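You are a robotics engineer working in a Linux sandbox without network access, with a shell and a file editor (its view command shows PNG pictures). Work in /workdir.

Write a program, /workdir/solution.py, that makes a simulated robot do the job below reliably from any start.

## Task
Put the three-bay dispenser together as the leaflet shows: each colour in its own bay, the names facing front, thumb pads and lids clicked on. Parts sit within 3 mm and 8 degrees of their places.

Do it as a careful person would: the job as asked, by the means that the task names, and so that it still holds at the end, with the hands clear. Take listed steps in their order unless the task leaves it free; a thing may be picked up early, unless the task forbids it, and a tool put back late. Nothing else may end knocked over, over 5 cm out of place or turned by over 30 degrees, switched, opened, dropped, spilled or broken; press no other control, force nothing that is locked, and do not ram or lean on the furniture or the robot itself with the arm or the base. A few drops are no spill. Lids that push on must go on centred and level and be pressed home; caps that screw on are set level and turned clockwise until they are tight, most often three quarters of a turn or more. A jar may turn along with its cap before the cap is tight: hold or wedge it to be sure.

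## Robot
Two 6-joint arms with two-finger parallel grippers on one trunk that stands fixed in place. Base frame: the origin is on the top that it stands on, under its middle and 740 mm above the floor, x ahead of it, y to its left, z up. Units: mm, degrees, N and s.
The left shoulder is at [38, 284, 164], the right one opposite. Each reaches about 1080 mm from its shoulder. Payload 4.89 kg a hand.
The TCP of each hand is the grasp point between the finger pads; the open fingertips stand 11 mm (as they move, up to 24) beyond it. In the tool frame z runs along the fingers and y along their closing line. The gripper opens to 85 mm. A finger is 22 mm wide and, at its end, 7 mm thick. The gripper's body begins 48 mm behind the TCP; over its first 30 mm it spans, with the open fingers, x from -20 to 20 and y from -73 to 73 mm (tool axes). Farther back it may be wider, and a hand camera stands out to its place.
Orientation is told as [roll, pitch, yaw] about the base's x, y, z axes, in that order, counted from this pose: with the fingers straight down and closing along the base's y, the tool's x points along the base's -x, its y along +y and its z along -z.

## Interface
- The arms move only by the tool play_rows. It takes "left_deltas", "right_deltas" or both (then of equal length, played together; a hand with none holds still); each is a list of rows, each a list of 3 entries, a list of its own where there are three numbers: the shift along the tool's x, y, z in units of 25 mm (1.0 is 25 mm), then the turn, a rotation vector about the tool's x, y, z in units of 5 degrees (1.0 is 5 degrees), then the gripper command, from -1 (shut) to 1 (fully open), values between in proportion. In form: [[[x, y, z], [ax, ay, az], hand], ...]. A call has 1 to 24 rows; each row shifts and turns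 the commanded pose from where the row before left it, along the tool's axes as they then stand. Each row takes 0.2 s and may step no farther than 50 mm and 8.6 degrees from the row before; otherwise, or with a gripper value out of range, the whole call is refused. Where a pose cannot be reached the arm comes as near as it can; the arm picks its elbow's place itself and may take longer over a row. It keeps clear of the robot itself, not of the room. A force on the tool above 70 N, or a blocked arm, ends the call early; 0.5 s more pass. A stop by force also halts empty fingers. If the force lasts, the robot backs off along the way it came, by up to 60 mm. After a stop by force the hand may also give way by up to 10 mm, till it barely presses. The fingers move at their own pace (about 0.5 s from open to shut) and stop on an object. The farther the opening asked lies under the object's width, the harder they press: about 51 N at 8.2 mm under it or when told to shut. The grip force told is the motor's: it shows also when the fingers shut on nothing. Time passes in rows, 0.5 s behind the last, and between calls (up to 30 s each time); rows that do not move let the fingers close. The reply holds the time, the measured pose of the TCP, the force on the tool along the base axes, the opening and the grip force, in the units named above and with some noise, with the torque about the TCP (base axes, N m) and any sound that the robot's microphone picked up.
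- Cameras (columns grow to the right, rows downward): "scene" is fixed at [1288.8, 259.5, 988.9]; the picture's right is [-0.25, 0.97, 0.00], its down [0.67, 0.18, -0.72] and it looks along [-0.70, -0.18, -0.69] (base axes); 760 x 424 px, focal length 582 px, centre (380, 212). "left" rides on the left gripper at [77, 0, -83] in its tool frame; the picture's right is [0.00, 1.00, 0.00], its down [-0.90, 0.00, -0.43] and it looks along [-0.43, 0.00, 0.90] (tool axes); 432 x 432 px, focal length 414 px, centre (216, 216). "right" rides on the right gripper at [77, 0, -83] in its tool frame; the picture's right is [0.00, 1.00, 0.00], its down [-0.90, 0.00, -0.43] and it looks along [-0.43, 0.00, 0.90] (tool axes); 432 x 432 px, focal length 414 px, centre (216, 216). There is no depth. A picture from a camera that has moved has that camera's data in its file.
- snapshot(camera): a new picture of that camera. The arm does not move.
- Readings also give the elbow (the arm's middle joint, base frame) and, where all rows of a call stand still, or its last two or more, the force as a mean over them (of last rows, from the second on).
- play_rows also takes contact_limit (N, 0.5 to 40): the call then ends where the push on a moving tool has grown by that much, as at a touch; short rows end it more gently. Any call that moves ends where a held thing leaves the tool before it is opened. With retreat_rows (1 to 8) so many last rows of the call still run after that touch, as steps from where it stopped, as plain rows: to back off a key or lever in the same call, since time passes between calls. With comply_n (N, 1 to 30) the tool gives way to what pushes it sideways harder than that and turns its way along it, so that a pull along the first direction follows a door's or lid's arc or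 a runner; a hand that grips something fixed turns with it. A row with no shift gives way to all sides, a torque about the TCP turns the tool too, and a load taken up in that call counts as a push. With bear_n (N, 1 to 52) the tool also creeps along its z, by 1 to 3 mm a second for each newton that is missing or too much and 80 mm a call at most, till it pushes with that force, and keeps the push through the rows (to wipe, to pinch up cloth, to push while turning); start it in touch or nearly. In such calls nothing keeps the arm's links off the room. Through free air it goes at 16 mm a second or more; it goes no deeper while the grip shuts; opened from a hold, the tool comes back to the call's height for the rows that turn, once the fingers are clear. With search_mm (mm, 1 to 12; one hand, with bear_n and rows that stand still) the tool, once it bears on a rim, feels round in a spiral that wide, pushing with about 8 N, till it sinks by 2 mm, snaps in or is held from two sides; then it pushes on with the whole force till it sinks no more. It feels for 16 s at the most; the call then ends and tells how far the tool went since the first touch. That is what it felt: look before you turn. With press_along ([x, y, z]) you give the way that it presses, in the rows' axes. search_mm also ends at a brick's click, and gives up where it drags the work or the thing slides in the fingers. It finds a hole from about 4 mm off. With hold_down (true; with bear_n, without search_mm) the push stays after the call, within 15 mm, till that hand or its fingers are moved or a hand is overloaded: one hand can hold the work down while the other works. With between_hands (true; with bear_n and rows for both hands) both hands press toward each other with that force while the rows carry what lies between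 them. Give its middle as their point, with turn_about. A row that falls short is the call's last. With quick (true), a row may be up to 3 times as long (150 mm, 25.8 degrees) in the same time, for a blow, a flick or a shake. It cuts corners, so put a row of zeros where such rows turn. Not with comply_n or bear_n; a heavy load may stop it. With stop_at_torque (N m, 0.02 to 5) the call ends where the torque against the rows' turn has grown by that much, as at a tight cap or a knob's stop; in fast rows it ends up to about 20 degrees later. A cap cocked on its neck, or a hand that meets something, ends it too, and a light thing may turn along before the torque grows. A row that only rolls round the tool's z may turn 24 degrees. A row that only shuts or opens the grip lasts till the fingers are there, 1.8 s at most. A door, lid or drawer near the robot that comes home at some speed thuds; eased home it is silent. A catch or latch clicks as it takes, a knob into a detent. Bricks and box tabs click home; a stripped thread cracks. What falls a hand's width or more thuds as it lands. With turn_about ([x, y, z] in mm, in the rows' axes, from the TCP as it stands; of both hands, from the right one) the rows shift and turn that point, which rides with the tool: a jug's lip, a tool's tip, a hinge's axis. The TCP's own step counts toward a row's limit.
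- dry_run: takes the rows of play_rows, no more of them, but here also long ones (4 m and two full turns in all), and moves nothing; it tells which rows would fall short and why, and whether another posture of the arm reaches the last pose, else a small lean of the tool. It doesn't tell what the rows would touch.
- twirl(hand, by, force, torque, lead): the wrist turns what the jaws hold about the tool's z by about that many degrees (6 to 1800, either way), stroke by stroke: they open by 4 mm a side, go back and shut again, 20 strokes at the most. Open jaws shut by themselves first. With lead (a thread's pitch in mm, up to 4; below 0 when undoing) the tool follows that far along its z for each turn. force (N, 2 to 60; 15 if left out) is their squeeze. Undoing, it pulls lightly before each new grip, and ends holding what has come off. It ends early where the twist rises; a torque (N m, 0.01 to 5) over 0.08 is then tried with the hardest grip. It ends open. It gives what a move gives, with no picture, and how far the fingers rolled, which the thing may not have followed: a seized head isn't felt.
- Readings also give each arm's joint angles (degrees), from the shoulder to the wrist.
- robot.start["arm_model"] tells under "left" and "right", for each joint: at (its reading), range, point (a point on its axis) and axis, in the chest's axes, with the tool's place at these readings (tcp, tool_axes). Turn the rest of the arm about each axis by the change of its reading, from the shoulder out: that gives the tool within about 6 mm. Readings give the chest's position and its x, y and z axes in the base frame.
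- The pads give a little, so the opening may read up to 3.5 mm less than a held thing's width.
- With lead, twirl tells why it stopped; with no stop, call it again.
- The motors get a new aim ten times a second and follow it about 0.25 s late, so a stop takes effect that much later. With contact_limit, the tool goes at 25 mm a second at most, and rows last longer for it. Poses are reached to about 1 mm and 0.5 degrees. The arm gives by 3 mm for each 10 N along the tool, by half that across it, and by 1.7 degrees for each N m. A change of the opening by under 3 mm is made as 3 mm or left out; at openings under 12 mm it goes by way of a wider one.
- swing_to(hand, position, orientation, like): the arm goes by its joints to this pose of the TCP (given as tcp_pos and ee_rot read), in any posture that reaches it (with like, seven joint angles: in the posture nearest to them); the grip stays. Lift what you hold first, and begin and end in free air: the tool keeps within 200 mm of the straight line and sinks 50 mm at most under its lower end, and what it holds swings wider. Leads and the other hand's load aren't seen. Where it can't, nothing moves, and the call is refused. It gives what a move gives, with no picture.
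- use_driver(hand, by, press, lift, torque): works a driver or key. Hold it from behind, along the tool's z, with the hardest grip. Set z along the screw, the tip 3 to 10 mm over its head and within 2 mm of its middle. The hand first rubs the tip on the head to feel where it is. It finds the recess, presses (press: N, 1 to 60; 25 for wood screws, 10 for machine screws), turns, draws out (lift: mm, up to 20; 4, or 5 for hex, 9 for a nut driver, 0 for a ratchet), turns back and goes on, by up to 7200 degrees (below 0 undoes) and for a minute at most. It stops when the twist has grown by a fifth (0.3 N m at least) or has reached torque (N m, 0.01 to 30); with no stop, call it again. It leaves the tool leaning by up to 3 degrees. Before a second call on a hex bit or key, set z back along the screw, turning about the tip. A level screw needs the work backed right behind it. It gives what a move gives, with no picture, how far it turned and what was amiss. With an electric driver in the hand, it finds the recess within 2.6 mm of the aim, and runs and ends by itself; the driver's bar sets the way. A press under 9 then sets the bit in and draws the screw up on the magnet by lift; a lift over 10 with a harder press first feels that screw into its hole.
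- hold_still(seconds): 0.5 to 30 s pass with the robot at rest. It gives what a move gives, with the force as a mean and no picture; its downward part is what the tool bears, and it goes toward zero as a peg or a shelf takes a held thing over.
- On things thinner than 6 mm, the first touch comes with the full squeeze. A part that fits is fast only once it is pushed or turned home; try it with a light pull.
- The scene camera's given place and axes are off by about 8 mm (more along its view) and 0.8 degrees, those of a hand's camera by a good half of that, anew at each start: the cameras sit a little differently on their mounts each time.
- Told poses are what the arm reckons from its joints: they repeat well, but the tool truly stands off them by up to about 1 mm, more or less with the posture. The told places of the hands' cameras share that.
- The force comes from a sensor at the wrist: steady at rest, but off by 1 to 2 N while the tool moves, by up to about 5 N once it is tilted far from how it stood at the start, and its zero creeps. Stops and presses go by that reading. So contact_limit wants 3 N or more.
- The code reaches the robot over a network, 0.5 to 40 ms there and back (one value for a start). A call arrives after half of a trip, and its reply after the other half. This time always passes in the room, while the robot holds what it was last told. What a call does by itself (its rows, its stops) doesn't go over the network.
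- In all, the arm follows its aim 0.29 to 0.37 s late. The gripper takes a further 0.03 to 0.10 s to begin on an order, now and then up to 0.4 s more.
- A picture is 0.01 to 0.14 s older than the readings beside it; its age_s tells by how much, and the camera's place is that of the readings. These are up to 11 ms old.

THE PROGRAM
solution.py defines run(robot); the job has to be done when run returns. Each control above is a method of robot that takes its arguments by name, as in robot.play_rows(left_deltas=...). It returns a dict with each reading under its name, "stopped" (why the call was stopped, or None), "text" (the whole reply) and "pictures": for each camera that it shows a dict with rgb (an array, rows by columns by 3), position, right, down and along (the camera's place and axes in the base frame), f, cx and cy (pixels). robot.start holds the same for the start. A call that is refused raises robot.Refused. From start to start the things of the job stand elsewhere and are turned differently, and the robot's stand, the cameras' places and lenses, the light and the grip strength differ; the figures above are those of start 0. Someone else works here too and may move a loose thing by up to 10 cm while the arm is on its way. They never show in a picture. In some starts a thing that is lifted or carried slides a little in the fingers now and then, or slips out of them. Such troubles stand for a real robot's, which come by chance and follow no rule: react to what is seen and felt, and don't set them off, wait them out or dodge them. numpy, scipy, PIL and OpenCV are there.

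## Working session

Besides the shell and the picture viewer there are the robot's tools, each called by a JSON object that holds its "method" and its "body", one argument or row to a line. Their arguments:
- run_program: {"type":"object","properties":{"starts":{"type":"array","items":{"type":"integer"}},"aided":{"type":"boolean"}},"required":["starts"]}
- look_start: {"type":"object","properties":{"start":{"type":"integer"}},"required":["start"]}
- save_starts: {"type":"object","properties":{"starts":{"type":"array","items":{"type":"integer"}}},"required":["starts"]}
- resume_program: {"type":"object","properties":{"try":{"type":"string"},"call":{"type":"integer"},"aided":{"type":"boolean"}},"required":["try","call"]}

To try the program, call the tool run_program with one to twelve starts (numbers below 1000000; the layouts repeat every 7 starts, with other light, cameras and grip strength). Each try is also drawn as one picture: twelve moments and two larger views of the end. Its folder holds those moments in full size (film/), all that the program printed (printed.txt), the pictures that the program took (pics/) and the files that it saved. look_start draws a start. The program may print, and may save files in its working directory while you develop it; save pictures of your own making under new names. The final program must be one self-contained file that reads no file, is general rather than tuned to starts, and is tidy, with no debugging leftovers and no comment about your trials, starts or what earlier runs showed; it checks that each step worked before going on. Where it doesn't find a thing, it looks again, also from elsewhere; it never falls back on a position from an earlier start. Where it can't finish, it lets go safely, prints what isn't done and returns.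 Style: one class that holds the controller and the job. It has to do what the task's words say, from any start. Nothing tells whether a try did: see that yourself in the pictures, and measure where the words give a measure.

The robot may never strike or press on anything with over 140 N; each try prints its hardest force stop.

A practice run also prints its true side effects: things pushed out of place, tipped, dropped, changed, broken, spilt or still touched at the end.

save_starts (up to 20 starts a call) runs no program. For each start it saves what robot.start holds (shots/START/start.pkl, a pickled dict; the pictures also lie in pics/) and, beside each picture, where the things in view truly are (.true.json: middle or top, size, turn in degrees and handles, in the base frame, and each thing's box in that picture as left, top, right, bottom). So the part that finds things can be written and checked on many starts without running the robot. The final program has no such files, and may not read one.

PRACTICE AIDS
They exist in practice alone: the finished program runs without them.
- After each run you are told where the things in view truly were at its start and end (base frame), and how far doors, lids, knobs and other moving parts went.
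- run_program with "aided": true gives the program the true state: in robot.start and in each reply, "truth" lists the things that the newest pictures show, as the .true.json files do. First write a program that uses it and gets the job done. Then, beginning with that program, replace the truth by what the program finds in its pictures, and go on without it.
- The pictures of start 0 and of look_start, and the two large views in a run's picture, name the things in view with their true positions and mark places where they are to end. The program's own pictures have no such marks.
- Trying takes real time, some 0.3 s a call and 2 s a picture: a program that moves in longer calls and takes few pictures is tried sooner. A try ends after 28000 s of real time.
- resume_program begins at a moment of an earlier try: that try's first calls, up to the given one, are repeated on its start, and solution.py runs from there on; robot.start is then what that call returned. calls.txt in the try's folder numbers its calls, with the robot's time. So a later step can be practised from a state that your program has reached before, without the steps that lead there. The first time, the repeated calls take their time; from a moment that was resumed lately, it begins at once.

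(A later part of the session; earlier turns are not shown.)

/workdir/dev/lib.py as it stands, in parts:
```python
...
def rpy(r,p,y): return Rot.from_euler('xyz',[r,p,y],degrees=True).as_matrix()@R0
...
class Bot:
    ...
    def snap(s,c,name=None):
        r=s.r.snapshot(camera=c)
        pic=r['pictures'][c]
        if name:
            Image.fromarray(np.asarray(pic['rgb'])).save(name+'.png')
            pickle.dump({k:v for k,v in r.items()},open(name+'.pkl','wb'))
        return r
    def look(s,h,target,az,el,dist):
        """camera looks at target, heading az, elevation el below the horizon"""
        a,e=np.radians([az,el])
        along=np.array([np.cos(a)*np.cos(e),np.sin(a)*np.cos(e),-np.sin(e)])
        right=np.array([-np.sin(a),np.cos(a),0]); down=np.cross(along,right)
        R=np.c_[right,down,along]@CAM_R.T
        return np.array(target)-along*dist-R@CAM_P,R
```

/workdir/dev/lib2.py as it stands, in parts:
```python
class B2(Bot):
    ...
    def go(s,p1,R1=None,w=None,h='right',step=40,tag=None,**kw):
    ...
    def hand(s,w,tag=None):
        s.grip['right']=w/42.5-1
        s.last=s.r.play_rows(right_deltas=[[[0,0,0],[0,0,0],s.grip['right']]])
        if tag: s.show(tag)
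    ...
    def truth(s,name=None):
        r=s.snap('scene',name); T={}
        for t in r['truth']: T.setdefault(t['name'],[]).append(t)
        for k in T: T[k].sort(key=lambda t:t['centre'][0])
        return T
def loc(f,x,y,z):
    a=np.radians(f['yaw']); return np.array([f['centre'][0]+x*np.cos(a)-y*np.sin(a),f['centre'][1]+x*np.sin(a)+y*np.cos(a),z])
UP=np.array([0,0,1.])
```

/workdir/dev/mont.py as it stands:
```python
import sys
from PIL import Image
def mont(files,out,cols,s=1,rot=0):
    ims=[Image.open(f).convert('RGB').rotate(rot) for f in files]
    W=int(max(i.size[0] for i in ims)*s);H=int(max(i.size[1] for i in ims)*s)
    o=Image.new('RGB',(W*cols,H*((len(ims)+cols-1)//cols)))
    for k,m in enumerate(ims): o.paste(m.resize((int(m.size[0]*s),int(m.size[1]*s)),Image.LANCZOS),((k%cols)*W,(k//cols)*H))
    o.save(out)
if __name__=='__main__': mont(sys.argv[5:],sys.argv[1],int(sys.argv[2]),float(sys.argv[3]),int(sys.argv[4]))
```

```bash
cd /workdir; cat > dev/pr.sh <<'EOF'
sed -E "s/\{'stops so far[^}]*\}//; s/ rot=\[[^]]*\]//; s/stop=None//; s/\{\}//; s/; the commanded pose now lies.*//; s/stopped in row ([0-9]+) \(right hand\): the force on the tool changed by as much as was asked/TOUCH\1/" "$1" | cut -c1-330
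EOF
bash dev/pr.sh runs/007_start3/printed.txt | head -100
```

```text
===== pump0
at part        t=10.3 p=[179.7, -56.7, 72.3] cmd=[180.0, -57.0, 71.5] F=[0.4, -0.6, 0.4] T=[0.08, 0.05, -0.02] w=50.4 g=0.1  
shut           t=11.4 p=[179.3, -56.9, 72.5] cmd=[180.0, -57.0, 71.5] F=[0.9, -0.4, 2.9] T=[0.11, -0.02, -0.03] w=34.0 g=50.1  
lift           t=12.6 p=[179.6, -56.7, 117.3] cmd=[180.0, -57.0, 116.5] F=[-0.8, -0.4, 0.0] T=[0.05, -0.1, 0.0] w=34.0 g=49.7  
above          t=18.7 p=[407.0, 134.2, 151.7] cmd=[407.3, 134.2, 151.5] F=[-0.8, 0.2, 0.1] T=[-0.04, -0.09, 0.02] w=34.0 g=49.6  
seat tcp z 105.5
touch          t=22.1 p=[407.3, 134.3, 106.9] cmd=[407.3, 134.2, 102.5] F=[-0.4, 0.1, 0.9] T=[-0.01, -0.05, 0.01] w=34.0 g=50.0 stop=TOUCH13
bear10         t=24.4 p=[407.3, 134.3, 106.9] cmd=[407.3, 134.3, 106.9] F=[-1.3, -1.9, 9.0] T=[-0.04, -0.03, 0.01] w=34.0 g=49.5  
bear20         t=26.6 p=[407.3, 134.4, 106.8] cmd=[407.3, 134.3, 106.9] F=[-6.8, -6.4, 21.7] T=[-0.01, -0.14, 0.0] w=34.0 g=49.8  
bear40         t=28.9 p=[407.2, 134.4, 106.7] cmd=[407.3, 134.3, 106.9] F=[-8.7, -9.2, 39.5] T=[-0.21, 0.04, -0.03] w=34.0 g=49.6  
relax          t=29.8 p=[407.2, 134.4, 106.7] cmd=[407.2, 134.4, 109.7] F=[-7.5, -7.7, 34.0] T=[-0.34, 0.19, -0.03] w=34.0 g=49.5  
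open           t=31.4 p=[407.3, 134.3, 106.7] cmd=[407.2, 134.4, 109.7] F=[-1.1, 0.0, 0.2] T=[-0.02, -0.17, 0.0] w=46.4 g=0.0  
up             t=32.5 p=[406.9, 134.3, 151.5] cmd=[407.3, 134.3, 166.7] F=[-0.5, 0.1, 0.2] T=[-0.02, -0.07, 0.0] w=46.4 g=0.0  
[('dispenser pump', [408.0, 134.0, 71.0], -61.0, 0)] want [407.3 134.2   0. ]
===== pump1
at part        t=39.8 p=[144.2, -111.6, 57.2] cmd=[144.0, -111.0, 71.5] F=[-0.4, -0.4, 0.9] T=[0.05, -0.05, 0.0] w=50.4 g=0.1  
shut           t=41.5 p=[144.1, -111.6, 57.5] cmd=[144.0, -111.0, 71.5] F=[-0.6, -0.5, 0.6] T=[0.08, -0.09, 0.0] w=33.6 g=49.2  
lift           t=42.7 p=[143.9, -111.6, 102.4] cmd=[144.0, -111.0, 116.5] F=[-0.7, -0.9, -0.8] T=[0.11, -0.09, 0.0] w=33.6 g=49.8  
above          t=48.8 p=[362.4, 82.2, 136.3] cmd=[362.3, 82.5, 151.5] F=[-0.4, -0.4, 0.6] T=[0.04, -0.05, 0.01] w=33.6 g=49.5  
seat tcp z 105.5
touch          t=50.5 p=[361.2, 82.3, 124.9] cmd=[362.3, 82.5, 102.5] F=[-1.0, 0.0, 0.3] T=[-0.01, 0.02, -0.01] w=33.6 g=49.9 stop=TOUCH5
bear10         t=52.7 p=[360.8, 82.4, 123.8] cmd=[361.2, 82.3, 124.9] F=[-7.0, -3.8, 9.9] T=[-0.14, 0.18, -0.01] w=33.6 g=49.8  
bear20         t=54.8 p=[361.1, 82.3, 105.9] cmd=[361.2, 82.3, 124.9] F=[-3.1, -2.0, 1.8] T=[0.06, -0.1, 0.0] w=33.6 g=50.0 stop=stopped in row 8 (right hand): the force on the tool passed its limit at 70 N (the readings are from after the stop); the commanded pose is now the measured one 
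bear40         t=55.9 p=[361.0, 81.9, 105.6] cmd=[361.2, 82.3, 124.9] F=[-0.3, -0.8, 1.6] T=[0.08, -0.03, 0.02] w=33.6 g=49.0 stop=stopped in row 3 (right hand): the force on the tool passed its limit at 70 N (the readings are from after the stop); the commanded pose is now the measured one 
relax          t=56.7 p=[361.2, 82.0, 106.8] cmd=[361.0, 81.9, 108.6] F=[-0.7, -0.6, 0.1] T=[0.08, -0.11, 0.0] w=33.6 g=49.6  
open           t=57.8 p=[361.2, 82.0, 106.8] cmd=[361.0, 81.9, 108.6] F=[-0.4, -0.6, 0.2] T=[0.08, -0.07, 0.0] w=45.6 g=0.1  
up             t=58.9 p=[361.2, 82.1, 167.5] cmd=[361.2, 82.0, 166.8] F=[-0.4, -0.9, 0.7] T=[0.13, -0.04, -0.02] w=45.6 g=0.0  
[('dispenser frame', [371.0, 73.0, 56.0], 49.0, 0), ('dispenser pump', [362.0, 81.0, 71.0], -57.0, 0)] want [361.3  81.4   0. ]
===== pump2
at part        t=66.1 p=[106.8, -163.4, 70.9] cmd=[107.0, -164.0, 71.5] F=[0.3, 0.1, 0.5] T=[-0.03, 0.05, 0.02] w=49.6 g=0.0  
shut           t=67.2 p=[106.7, -163.3, 71.1] cmd=[107.0, -164.0, 71.5] F=[0.0, -0.2, 1.6] T=[0.01, 0.02, 0.01] w=34.0 g=50.4  
lift           t=68.4 p=[106.8, -163.3, 116.1] cmd=[107.0, -164.0, 116.5] F=[-0.2, 0.4, -0.2] T=[-0.08, -0.02, 0.01] w=34.0 g=50.4  
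above          t=74.5 p=[317.7, 27.1, 151.9] cmd=[317.7, 26.6, 151.5] F=[-0.5, 0.2, 1.3] T=[-0.04, -0.06, 0.01] w=34.0 g=50.0  
seat tcp z 105.5
touch          t=76.3 p=[317.0, 27.1, 138.1] cmd=[317.7, 26.6, 102.5] F=[-0.4, -0.2, 0.6] T=[0.01, -0.04, -0.01] w=34.0 g=49.8 stop=TOUCH6
bear10         t=78.6 p=[316.7, 27.5, 119.5] cmd=[317.0, 27.1, 138.1] F=[-3.1, 3.7, 2.1] T=[0.1, -0.03, 0.01] w=34.0 g=48.9  
bear20         t=80.8 p=[316.5, 28.2, 105.6] cmd=[317.0, 27.1, 138.1] F=[-8.0, 1.7, 15.9] T=[-0.04, 0.19, -0.02] w=34.0 g=50.3  
bear40         t=83.1 p=[316.6, 28.2, 105.2] cmd=[317.0, 27.1, 138.1] F=[-11.5, -2.6, 39.7] T=[-0.16, 0.25, -0.02] w=34.0 g=49.9  
relax          t=84.0 p=[316.6, 28.2, 105.2] cmd=[316.6, 28.2, 108.2] F=[-10.1, -0.9, 30.2] T=[0.04, 0.11, 0.0] w=34.0 g=50.3  
open           t=85.5 p=[316.6, 28.1, 105.2] cmd=[316.6, 28.2, 108.2] F=[-0.5, 0.0, 0.7] T=[-0.03, -0.07, 0.01] w=46.4 g=0.0  
up             t=86.5 p=[317.4, 27.3, 152.9] cmd=[316.6, 28.1, 165.2] F=[0.2, 0.2, 0.2] T=[-0.04, 0.05, -0.01] w=46.4 g=0.0  
[('dispenser pump', [316.0, 29.0, 71.0], -61.0, 0)] want [315.4  28.6   0. ]
===== pink
at part        t=94.0 p=[269.6, -116.1, 26.1] cmd=[267.0, -116.0, 30.0] F=[-0.8, -1.3, 22.6] T=[-0.01, 0.1, 0.0] w=44.4 g=5.3  
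shut           t=95.3 p=[269.6, -115.4, 27.9] cmd=[267.0, -116.0, 30.0] F=[-3.0, 0.3, 29.7] T=[0.13, 0.24, 0.01] w=30.0 g=50.1  
lift           t=96.5 p=[267.7, -117.5, 62.6] cmd=[267.0, -116.0, 75.0] F=[-0.4, -0.2, 0.3] T=[0.01, -0.06, -0.01] w=30.0 g=50.3  
above          t=102.4 p=[401.0, 46.9, 108.9] cmd=[400.2, 47.6, 116.0] F=[-3.8, -1.9, 13.4] T=[0.0, 0.08, 0.03] w=30.0 g=49.5  
seat tcp z 100.0
touch          t=103.6 p=[400.9, 47.1, 107.8] cmd=[400.2, 47.6, 97.0] F=[-0.7, -0.6, 0.1] T=[0.08, -0.09, 0.0] w=30.0 g=49.3 stop=TOUCH3
bear10         t=105.8 p=[401.2, 46.8, 106.2] cmd=[400.9, 47.1, 107.8] F=[-3.0, -1.6, 9.9] T=[-0.03, 0.0, 0.01] w=30.0 g=49.6  
bear20         t=108.1 p=[400.1, 47.6, 100.2] cmd=[400.9, 47.1, 107.8] F=[-5.7, -0.6, 18.6] T=[0.01, -0.1, 0.0] w=30.0 g=49.9  
bear30         t=110.4 p=[400.1, 47.6, 100.2] cmd=[400.9, 47.1, 107.8] F=[-7.9, -3.2, 30.1] T=[-0.04, 0.0, -0.01] w=30.0 g=50.1  
bear45         t=112.6 p=[400.1, 47.6, 100.1] cmd=[400.9, 47.1, 107.8] F=[-10.8, -6.6, 44.4] T=[-0.03, 0.12, -0.02] w=30.0 g=50.1  
relax          t=113.5 p=[400.1, 47.5, 100.1] cmd=[400.1, 47.6, 103.1] F=[-9.2, -4.6, 37.3] T=[-0.1, 0.14, -0.02] w=30.0 g=49.4  
open           t=115.4 p=[400.1, 47.5, 100.6] cmd=[400.1, 47.6, 103.1] F=[-0.3, -0.4, 0.8] T=[0.04, -0.05, 0.0] w=41.6 g=0.1  
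up             t=116.5 p=[400.7, 46.8, 144.9] cmd=[400.1, 47.5, 160.6] F=[0.0, -0.5, 0.2] T=[0.06, 0.01, 0.0] w=41.6 g=0.1  
[('dispenser frame', [371.0, 73.0, 56.0], 49.0, 0), ('pink thumb pad', [401.0, 46.0, 86.0], -39.0, 0)] want [400.2  47.6   0. ]
===== yellow
at part        t=124.0 p=[233.4, -169.2, 25.8] cmd=[231.0, -170.0, 30.0] F=[0.5, 1.6, 27.1] T=[-0.2, -0.01, -0.06] w=44.4 g=6.7  
shut           t=125.2 p=[233.8, -169.6, 27.8] cmd=[231.0, -170.0, 30.0] F=[-1.7, -2.4, 39.6] T=[-0.07, 0.15, -0.03] w=30.0 g=49.6  
lift           t=126.5 p=[230.8, -171.1, 60.0] cmd=[231.0, -170.0, 75.0] F=[0.2, 0.0, 0.1] T=[-0.02, 0.02, 0.0] w=30.0 g=50.1  
above          t=132.4 p=[355.7, -5.8, 108.0] cmd=[354.3, -5.2, 116.0] F=[-3.2, -3.9, 20.5] T=[-0.06, 0.1, 0.04] w=30.0 g=49.6  
seat tcp z 100.0
touch          t=133.7 p=[356.0, -6.4, 101.7] cmd=[354.3, -5.2, 97.0] F=[-0.6, -0.8, 3.3] T=[0.03, -0.01, 0.0] w=29.2 g=49.9 stop=TOUCH3
bear10         t=135.9 p=[355.8, -6.4, 101.7] cmd=[356.0, -6.4, 101.7] F=[1.9, -3.2, 9.9] T=[-0.03, -0.09, 0.0] w=29.2 g=50.1  
bear20         t=138.2 p=[355.8, -6.3, 101.6] cmd=[356.0, -6.4, 101.7] F=[0.1, -5.3, 19.9] T=[-0.08, -0.02, 0.0] w=29.2 g=49.8  
bear30         t=140.4 p=[355.7, -6.4, 101.6] cmd=[356.0, -6.4, 101.7] F=[-3.7, -4.6, 29.8] T=[-0.08, -0.01, -0.02] w=29.2 g=50.1  
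bear45         t=142.7 p=[355.5, -6.1, 100.4] cmd=[356.0, -6.4, 101.7] F=[-9.7, -8.7, 43.7] T=[-0.12, 0.02, -0.1] w=29.2 g=49.9  
relax          t=143.6 p=[355.5, -6.2, 100.4] cmd=[355.5, -6.1, 103.4] F=[-5.8, -4.9, 35.3] T=[-0.16, -0.15, -0.17] w=29.2 g=50.0  
open           t=145.5 p=[355.5, -6.2, 100.3] cmd=[355.5, -6.1, 103.4] F=[-0.1, -0.1, 0.3] T=[0.01, -0.01, -0.01] w=42.0 g=0.0  
up             t=146.5 p=[355.6, -6.5, 146.6] cmd=[355.5, -6.2, 160.3] F=[0.2, -1.0, 0.0] T=[0.12, 0.03, -0.02] w=42.0 g=0.0  
[('yellow thumb pad', [357.0, -8.0, 90.0], -28.0, 27)] want [354.3  -5.2   0. ]
===== teal
at part        t=154.2 p=[200.0, -214.8, 28.2] cmd=[198.7, -216.3, 32.3] F=[-1.9, -2.2, 27.4] T=[0.1, -0.03, -0.01] w=45.6 g=5.3  
shut           t=155.5 p=[199.9, -214.2, 30.2] cmd=[198.7, -216.3, 32.3] F=[-2.3, 1.6, 32.6] T=[0.07, -0.03, -0.01] w=30.0 g=49.9  
lift           t=156.8 p=[198.8, -216.1, 65.2] cmd=[198.7, -216.3, 77.3] F=[-0.3, 0.0, 0.1] T=[-0.05, -0.07, 0.01] w=30.0 g=50.2  
above          t=162.8 p=[451.7, 95.5, 104.8] cmd=[452.3, 95.1, 118.3] F=[-0.5, 1.3, 1.0] T=[-0.04, -0.05, -0.02] w=30.0 g=49.9  
seat tcp z 102.31484447544416
touch          t=163.9 p=[451.8, 95.6, 104.4] cmd=[452.3, 95.1, 99.3] F=[-0.3, 0.3, 2.1] T=[0.0, -0.11, -0.04] w=30.0 g=50.2 stop=TOUCH2
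bear10         t=166.1 p=[452.1, 95.8, 103.9] cmd=[451.8, 95.6, 104.4] F=[-2.2, -0.9, 8.8] T=[-0.01, -0.11, -0.03] w=30.0 g=49.7  
bear20         t=168.4 p=[452.2, 95.8, 103.6] cmd=[451.8, 95.6, 104.4] F=[-4.5, -2.5, 18.2] T=[0.0, -0.01, -0.01] w=30.0 g=50.6  
bear30         t=170.7 p=[452.1, 96.0, 103.2] cmd=[451.8, 95.6, 104.4] F=[-6.9, -4.7, 29.6] T=[0.02, 0.17, 0.01] w=30.0 g=50.2  
bear45         t=172.9 p=[452.0, 96.2, 102.1] cmd=[451.8, 95.6, 104.4] F=[-12.3, -6.6, 46.3] T=[-0.21, 0.13, -0.01] w=30.0 g=49.8  {'heard': 'snap', 'stops so far': '2, the hardest at 70 N'}
relax          t=173.8 p=[452.0, 96.2, 102.1] cmd=[452.0, 96.2, 105.1] F=[-10.0, -5.4, 39.1] T=[-0.18, 0.14, 0.0] w=30.0 g=50.1  
open           t=175.3 p=[452.0, 96.2, 102.0] cmd=[452.0, 96.2, 105.1] F=[-0.9, -0.5, 0.5] T=[0.06, -0.16, -0.08] w=42.0 g=0.0  
up             t=176.3 p=[451.9, 95.8, 145.9] cmd=[452.0, 96.2, 162.0] F=[-0.6, -0.7, -0.2] T=[0.11, -0.1, -0.08] w=42.0 g=0.0  
[('teal thumb pad', [448.0, 99.0, 85.0], -39.0, 0)] want [446.1 100.4   0. ]
===== rinse
at part        t=183.0 p=[461.4, 257.4, 80.3] cmd=[461.0, 258.0, 96.4] F=[0.2, -0.4, 0.0] T=[0.05, 0.02, 0.01] w=66.0 g=0.0  
shut           t=184.7 p=[461.4, 257.3, 80.5] cmd=[461.0, 258.0, 96.4] F=[0.0, -0.2, -0.1] T=[0.06, 0.0, 0.0] w=50.0 g=49.2  
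lift           t=186.0 p=[461.4, 257.0, 125.8] cmd=[461.0, 258.0, 141.4] F=[0.3, -0.2, -1.0] T=[0.0, 0.05, -0.02] w=50.0 g=49.1  
above          t=189.8 p=[360.9, 81.2, 184.7] cmd=[361.3, 81.4, 200.4] F=[0.0, -0.9, -0.3] T=[0.11, -0.02, 0.01] w=50.0 g=49.3  
seat tcp z 184.4
touch          t=191.8 p=[361.1, 81.4, 168.4] cmd=[361.3, 81.4, 181.4] F=[0.2, -0.6, 0.8] T=[0.04, 0.05, 0.02] w=50.0 g=49.3 stop=TOUCH5
bear10         t=194.1 p=[361.3, 81.5, 168.4] cmd=[361.1, 81.4, 168.4] F=[-1.1, -1.7, 7.8] T=[-0.05, 0.11, 0.03] w=50.0 g=49.4  
bear20         t=196.3 p=[361.4, 81.7, 168.3] cmd=[361.1, 81.4, 168.4] F=[-2.3, -3.7, 19.3] T=[-0.12, 0.25, 0.02] w=50.0 g=49.3  
bear30         t=198.6 p=[361.4, 81.8, 168.3] cmd=[361.1, 81.4, 168.4] F=[-1.9, -3.8, 30.1] T=[-0.2, 0.23, 0.02] w=50.0 g=49.7  
bear45         t=200.9 p=[362.4, 82.8, 166.9] cmd=[361.1, 81.4, 168.4] F=[-4.5, -3.6, 43.4] T=[0.01, 0.05, 0.01] w=50.0 g=50.0  
relax          t=201.7 p=[362.1, 82.7, 166.9] cmd=[362.4, 82.8, 169.9] F=[-2.3, -1.5, 36.1] T=[0.16, 0.04, 0.02] w=50.0 g=50.1  
open           t=203.6 p=[362.0, 82.7, 167.0] cmd=[362.4, 82.8, 169.9] F=[0.5, -0.5, 0.2] T=[0.08, 0.06, 0.01] w=62.0 g=0.1  
```

View /workdir/runs/007_start3/film.png

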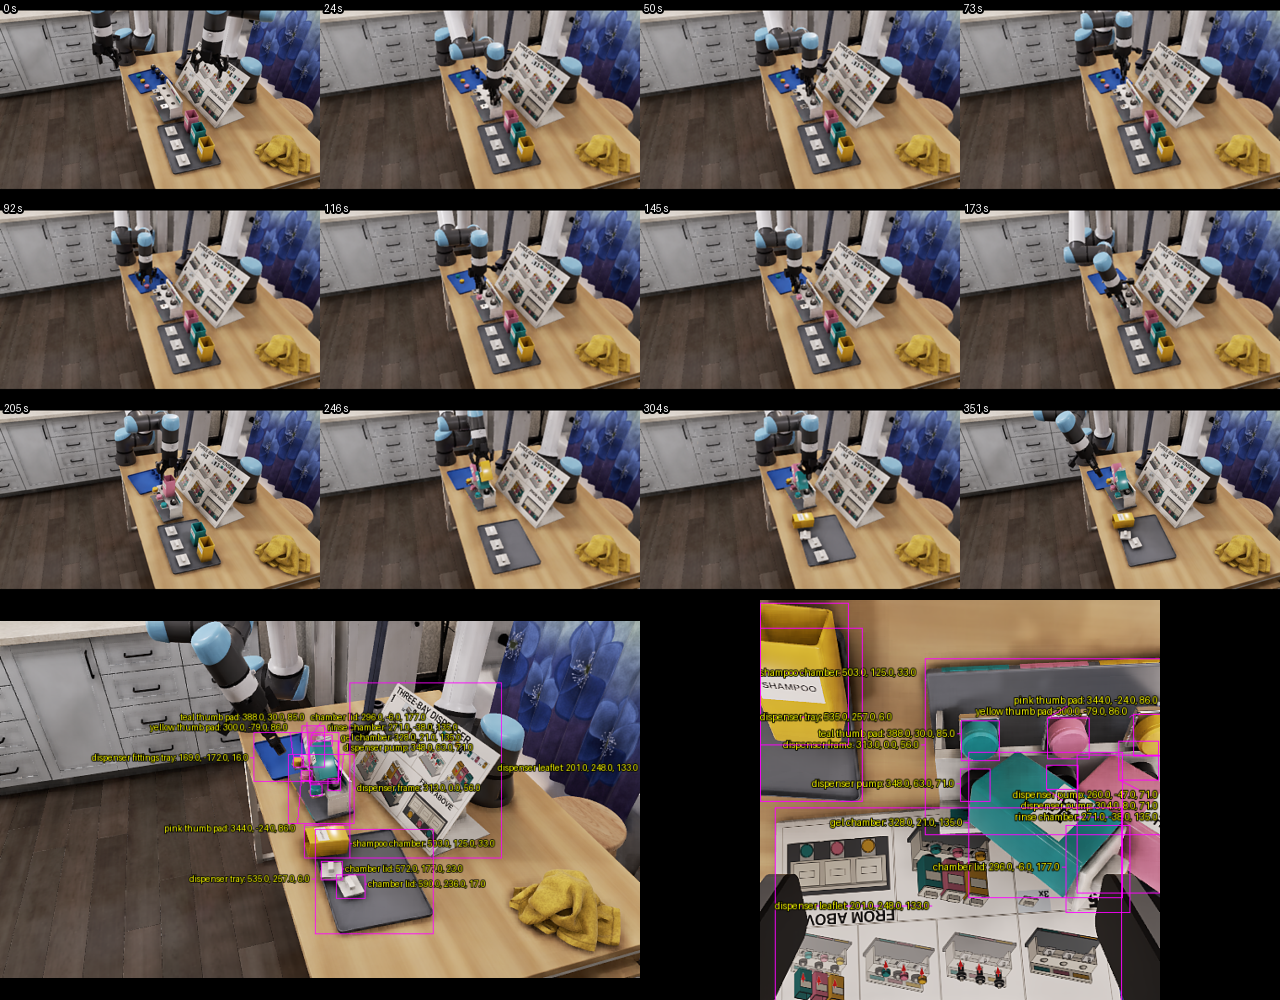

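```bash
cd /workdir; bash dev/pr.sh runs/007_start3/printed.txt | sed -n '100,150p' | cut -c1-220; cd runs/007_start3; python3 ../../dev/mont.py /tmp/a.png 4 1 180 pump0_{pre,held,above,done}.png teal_{pre,held,above,done}.png rinse_{pre,held,above,done}.png lid0_{pre,held}.png shampoo_{pre,held}.png
```

```text
open           t=203.6 p=[362.0, 82.7, 167.0] cmd=[362.4, 82.8, 169.9] F=[0.5, -0.5, 0.2] T=[0.08, 0.06, 0.01] w=62.0 g=0.1  
up             t=204.7 p=[361.5, 82.5, 210.6] cmd=[362.0, 82.7, 227.0] F=[-0.4, -0.6, -0.1] T=[0.06, -0.07, 0.0] w=62.0 g=0.1  
[('dispenser frame', [371.0, 73.0, 56.0], 49.0, 0), ('rinse chamber', [362.0, 82.0, 142.0], 49.0, 0)] want [361.3  81.4   0. ]
===== gel
at part        t=210.6 p=[521.2, 315.6, 74.4] cmd=[523.3, 317.4, 96.1] F=[0.4, 0.2, -0.1] T=[-0.02, 0.07, -0.02] w=66.0 g=0.2  
shut           t=212.3 p=[521.1, 315.5, 74.6] cmd=[523.3, 317.4, 96.1] F=[0.0, 0.2, 0.0] T=[0.0, -0.01, -0.04] w=54.4 g=48.3  
lift           t=213.5 p=[521.5, 315.6, 119.4] cmd=[523.3, 317.4, 141.1] F=[0.1, -0.2, -0.5] T=[0.02, 0.05, -0.01] w=54.4 g=47.9  
above          t=217.6 p=[404.2, 130.5, 182.4] cmd=[404.8, 131.4, 200.1] F=[0.0, -0.6, -0.7] T=[0.08, 0.0, -0.01] w=54.4 g=47.9  
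seat tcp z 184.07488591446125
touch          t=219.4 p=[403.7, 130.3, 164.0] cmd=[404.8, 131.4, 181.1] F=[-0.2, -0.7, -0.7] T=[0.05, 0.02, 0.0] w=54.4 g=48.2  
bear10         t=221.6 p=[403.5, 129.8, 162.9] cmd=[404.8, 131.4, 181.1] F=[-1.1, -2.4, 8.3] T=[0.12, 0.12, 0.0] w=54.4 g=48.1  
bear20         t=223.9 p=[403.6, 129.6, 162.8] cmd=[404.8, 131.4, 181.1] F=[-2.4, -4.0, 19.0] T=[0.0, 0.21, 0.0] w=54.4 g=47.9  
bear30         t=226.2 p=[403.6, 129.7, 162.8] cmd=[404.8, 131.4, 181.1] F=[-4.0, -5.5, 29.5] T=[-0.1, 0.27, 0.0] w=54.4 g=47.8  
bear45         t=228.4 p=[403.6, 129.7, 162.8] cmd=[404.8, 131.4, 181.1] F=[-6.0, -7.7, 44.1] T=[-0.25, 0.41, -0.01] w=54.4 g=48.0  
relax          t=229.3 p=[403.6, 129.7, 162.8] cmd=[403.6, 129.7, 165.8] F=[-5.0, -6.9, 37.9] T=[-0.16, 0.37, -0.01] w=54.4 g=47.9  
open           t=231.2 p=[403.5, 129.7, 162.8] cmd=[403.6, 129.7, 165.8] F=[-0.1, -0.5, -0.2] T=[0.08, -0.02, -0.01] w=62.0 g=0.0  
up             t=232.2 p=[403.6, 129.7, 204.5] cmd=[403.5, 129.7, 222.8] F=[-0.6, -0.4, -0.1] T=[0.06, -0.09, -0.03] w=62.0 g=0.0  
[('gel chamber', [409.0, 134.0, 142.0], 49.0, 0)] want [407.3 134.2   0. ]
===== shampoo
at part        t=238.1 p=[584.5, 375.8, 75.9] cmd=[584.5, 375.7, 94.4] F=[-0.5, -0.2, 0.3] T=[0.05, -0.02, -0.03] w=66.0 g=0.0  
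shut           t=239.8 p=[584.4, 375.7, 76.3] cmd=[584.5, 375.7, 94.4] F=[-0.4, -0.2, 0.6] T=[0.03, 0.03, -0.01] w=56.0 g=48.0  
lift           t=241.1 p=[584.5, 375.9, 120.7] cmd=[584.5, 375.7, 139.4] F=[0.5, -0.9, -1.2] T=[0.14, 0.09, 0.03] w=56.0 g=47.1  
above          t=247.0 p=[315.8, 26.5, 204.3] cmd=[309.5, 21.7, 198.4] F=[19.8, 20.7, 48.2] T=[0.31, -0.43, 0.02] w=50.0 g=48.9  
seat tcp z 182.3949866425843
touch          t=248.2 p=[316.2, 27.2, 203.3] cmd=[309.5, 21.7, 179.4] F=[3.7, 3.8, 2.1] T=[0.26, -0.17, 0.02] w=50.0 g=49.0 stop=TOUCH3
bear10         t=250.4 p=[316.7, 28.0, 202.1] cmd=[316.2, 27.2, 203.3] F=[5.9, 6.6, 8.4] T=[0.16, -0.06, 0.02] w=50.0 g=49.1  
bear20         t=252.7 p=[317.2, 28.2, 201.0] cmd=[316.2, 27.2, 203.3] F=[5.3, 8.7, 18.8] T=[0.16, -0.14, -0.08] w=50.0 g=48.4  
bear30         t=255.0 p=[318.7, 29.5, 198.6] cmd=[316.2, 27.2, 203.3] F=[9.2, 11.8, 27.4] T=[0.09, -0.05, -0.05] w=50.0 g=48.8  
bear45         t=257.2 p=[320.2, 31.2, 195.4] cmd=[316.2, 27.2, 203.3] F=[13.7, 18.7, 42.0] T=[0.01, -0.18, -0.1] w=50.0 g=48.9  
relax          t=258.1 p=[320.3, 31.2, 195.3] cmd=[320.2, 31.2, 198.4] F=[13.1, 18.7, 34.4] T=[0.2, -0.36, -0.12] w=50.0 g=49.2  
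open           t=260.0 p=[320.1, 30.2, 195.4] cmd=[320.2, 31.2, 198.4] F=[-0.5, -0.2, 0.6] T=[0.03, 0.01, -0.05] w=61.6 g=0.0  {'heard': 'thud', 'stops so far': '2, the hardest at 70 N'}
up             t=261.1 p=[317.5, 29.1, 237.9] cmd=[320.1, 30.2, 255.4] F=[-0.1, -0.4, 0.2] T=[0.09, 0.03, -0.03] w=61.6 g=0.2  
[('dispenser frame', [313.0, 0.0, 56.0], 51.0, 0), ('gel chamber', [326.0, 20.0, 135.0], 44.0, 43)] want [315.4  28.6   0. ]
===== lid0
at part        t=267.1 p=[522.6, 178.6, 28.4] cmd=[531.0, 186.0, 40.5] F=[-7.9, -7.0, 34.1] T=[0.2, -0.07, -0.01] w=30.8 g=4.6  
shut           t=268.8 p=[523.9, 180.8, 28.9] cmd=[531.0, 186.0, 40.5] F=[-4.4, -1.3, 34.6] T=[0.27, -0.3, 0.0] w=0.0 g=39.6  
lift           t=269.9 p=[523.7, 179.1, 56.1] cmd=[531.0, 186.0, 85.5] F=[-1.0, -0.5, 0.2] T=[0.05, -0.16, -0.01] w=0.0 g=40.5 stop=stopped in row 3 (right hand): the held thing left the tool; the commanded pose is now t
above          t=274.1 p=[407.2, 134.2, 232.1] cmd=[407.3, 134.2, 232.5] F=[0.0, -0.1, 0.0] T=[0.0, -0.01, 0.01] w=0.0 g=40.1  
seat tcp z 220.5
touch          t=275.7 p=[407.7, 134.2, 216.9] cmd=[407.3, 134.2, 217.5] F=[0.0, -0.9, 0.8] T=[0.11, -0.01, 0.0] w=0.0 g=40.4  
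bear10         t=278.0 p=[407.7, 134.3, 188.5] cmd=[407.3, 134.2, 217.5] F=[-0.5, 0.0, 0.7] T=[0.0, -0.07, -0.01] w=0.0 g=40.2  
bear20         t=280.2 p=[407.7, 134.2, 147.3] cmd=[407.3, 134.2, 217.5] F=[-0.6, -0.2, 0.8] T=[0.01, -0.09, 0.01] w=0.0 g=40.2  
bear30         t=282.5 p=[408.0, 134.2, 99.9] cmd=[407.3, 134.2, 217.5] F=[0.0, -0.1, 0.6] T=[0.0, 0.01, -0.01] w=0.0 g=40.3  
bear45         t=284.8 p=[407.4, 134.2, 52.9] cmd=[407.3, 134.2, 217.5] F=[-0.7, 0.0, 0.6] T=[-0.01, -0.12, -0.01] w=0.0 g=40.2  
relax          t=285.6 p=[407.5, 133.7, 55.7] cmd=[407.4, 134.2, 55.9] F=[-0.4, 0.5, 0.6] T=[-0.11, -0.05, -0.01] w=0.0 g=40.4  
open           t=286.9 p=[407.5, 133.7, 55.7] cmd=[407.4, 134.2, 55.9] F=[-0.2, 0.1, 0.5] T=[-0.06, -0.03, -0.01] w=26.0 g=0.1  
up             t=287.9 p=[407.8, 134.0, 115.2] cmd=[407.5, 133.7, 115.7] F=[0.5, -0.3, 0.0] T=[0.02, 0.05, -0.02] w=26.0 g=0.1  
[] want [407.3 134.2   0. ]
===== lid1
at part        t=294.5 p=[593.1, 243.1, 51.3] cmd=[596.0, 248.0, 40.5] F=[1.9, -6.8, 22.0] T=[-0.52, -0.15, 0.0] w=31.6 g=5.3  
shut           t=295.8 p=[591.5, 245.7, 53.7] cmd=[596.0, 248.0, 40.5] F=[-2.3, -3.1, 26.7] T=[-0.07, -0.01, 0.07] w=0.0 g=39.7  
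```

View /tmp/a.png

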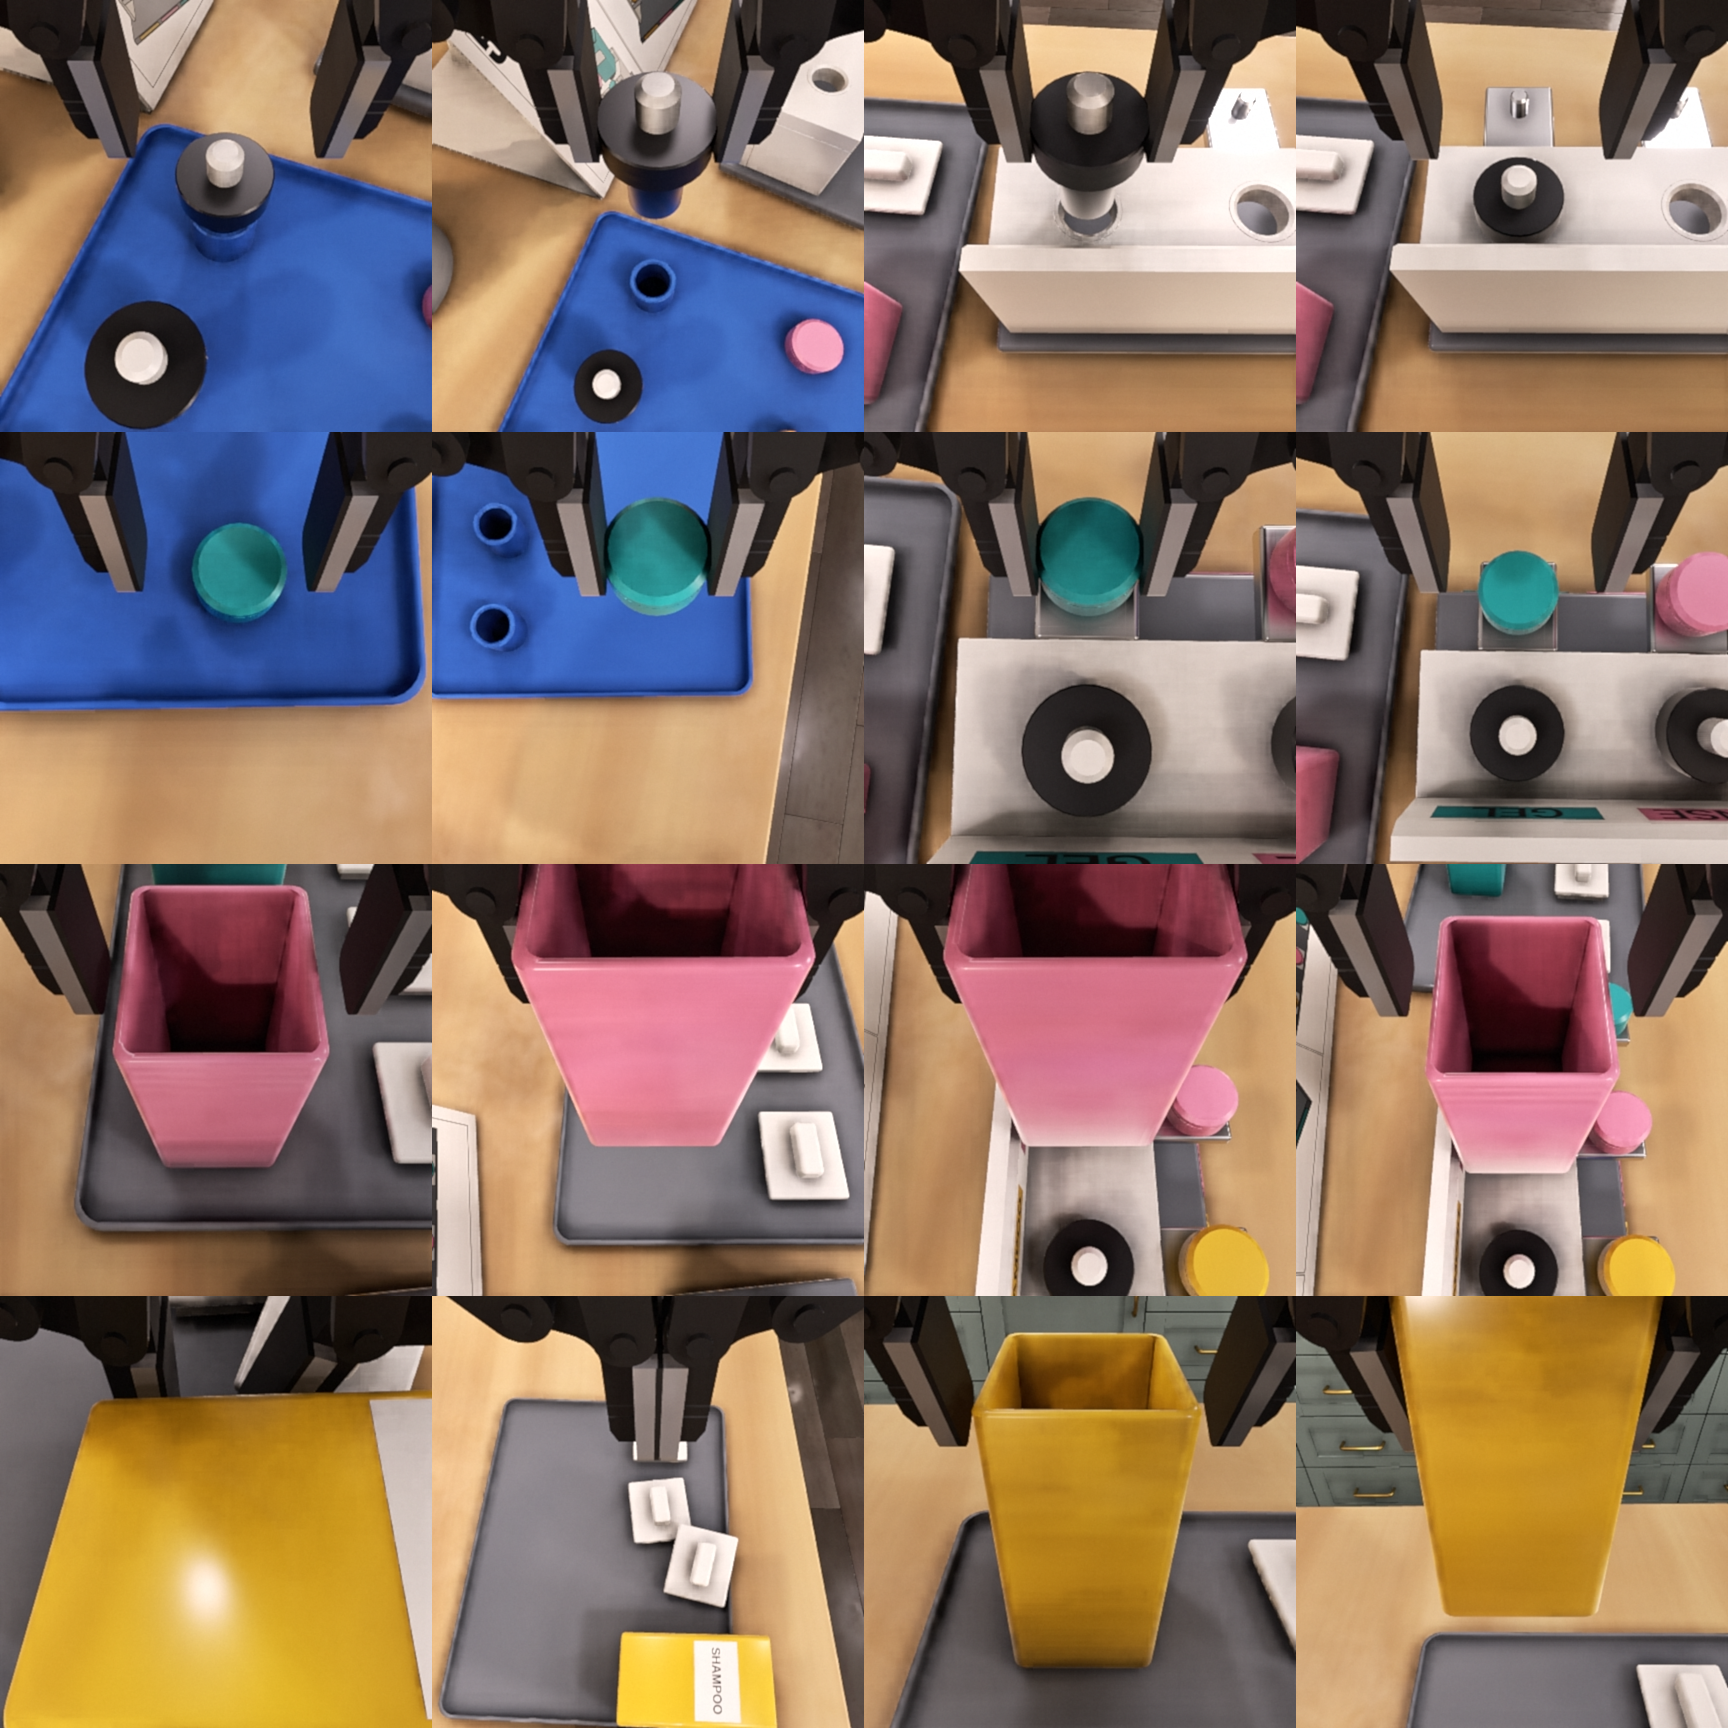

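```bash
cd /workdir; sed -n '60,72p' runs/007_start3/calls.txt; cat > dev/e6.py <<'EOF'
def run(robot):
    b=B2(robot); b.grip['right']=0.1
    T=b.truth(); f=T['dispenser frame'][0]
    def job(name,t,ztip,w,yaw,tilt,dst,zdst,yaw2,travel,lead,press,off=(0,0)):
        print('=====',name)
        R=rpy(0,tilt,yaw); ext=23.8 if w<40 else 21.4
        back=-R[:,2]*ext
        p=np.array(t['centre'][:2]+[ztip])+back
        b.go([*b.cmd['right'][0][:2],travel]); b.go([*p[:2],travel],R,w=w+16); b.go(p+UP*20); b.go(p,step=10,tag='at part')
        b.hand(0,'shut'); b.go([*p[:2],travel])
        R=rpy(0,tilt,yaw2); q=loc(f,dst[0]+off[0],dst[1]+off[1],zdst)-R[:,2]*ext
        b.go([*q[:2],travel],R); b.go(q+UP*(lead+4),tag='above'); b.snap('right',name+'_above')
        print('seat tcp z',q[2])
        b.go(q-UP*3,step=4,contact_limit=5,tag='touch')
        z=b.cmd['right'][0][2]; z0=z
        if press:
            for k in range(9):
                z-=2; b.go([*q[:2],z],tag='press')
                if 'heard' in b.last or b.last['right_ft_force'][2]>52: break
        b.go([*q[:2],b.last['right_tcp_pos'][2]],tag='relax')
        b.hand(w+12,'open'); b.go(b.cmd['right'][0]+UP*60,tag='up'); r=b.snap('right',name+'_done')
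        print([ (t['name'],t['centre'],t['yaw'],t['tilt']) for t in r['truth'] if np.hypot(*(np.array(t['centre'][:2])-q[:2]))<40], 'want',loc(f,*dst,0).round(1))
    fy=f['yaw']
    for i,(n,x) in enumerate([('pink',0),('yellow',-70),('teal',70)]):
        t=T[n+' thumb pad'][0];tilt=20 if n=='teal' else 0
        job(n,t,8+11*np.sin(np.radians(tilt)),30,55,tilt,(x,-38.7),80.5+11*np.sin(np.radians(tilt)),fy-90,150,12,1,off=[(0,0),(0,1.5),(0,0)][i])
    for n,x,tilt,off in [('rinse',0,0,(0,0)),('gel',70,-10,(2,0)),('shampoo',-70,-25,(0,0))]:
        t=T[n+' chamber'][0]
        job(n,t,78,50,t['yaw'],tilt,(x,12.8),78+88,fy,310,12,0,off)
    for i,(x,tilt,off) in enumerate([(70,0,(0,0)),(0,0,(0,1.5)),(-70,-25,(0,0))]):
        t=T['chamber lid'][i];e=11*np.sin(np.radians(-tilt))
        job(f'lid{i}',t,16.5+e,14,t['yaw'],tilt,(x,12.8),16.5+180+e,fy,270,8,1,off)
    b.go([420,-100,330],rpy(0,0,fy+90),w=85)
    p,R=b.look('right',loc(f,0,0,130),fy+90,40,330); b.go(p,R); b.snap('right','end')
EOF
cat dev/lib.py dev/kin.py dev/lib2.py dev/e6.py > solution.py
```

```text
60 80.8 s play_rows
61 83.1 s play_rows
62 84.0 s play_rows
63 85.5 s play_rows
64 86.5 s play_rows
65 86.5 s snapshot
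66 86.6 s snapshot
67 87.5 s play_rows
68 90.5 s play_rows
69 92.0 s play_rows
70 92.0 s snapshot
71 94.0 s play_rows
72 95.3 s play_rows
```

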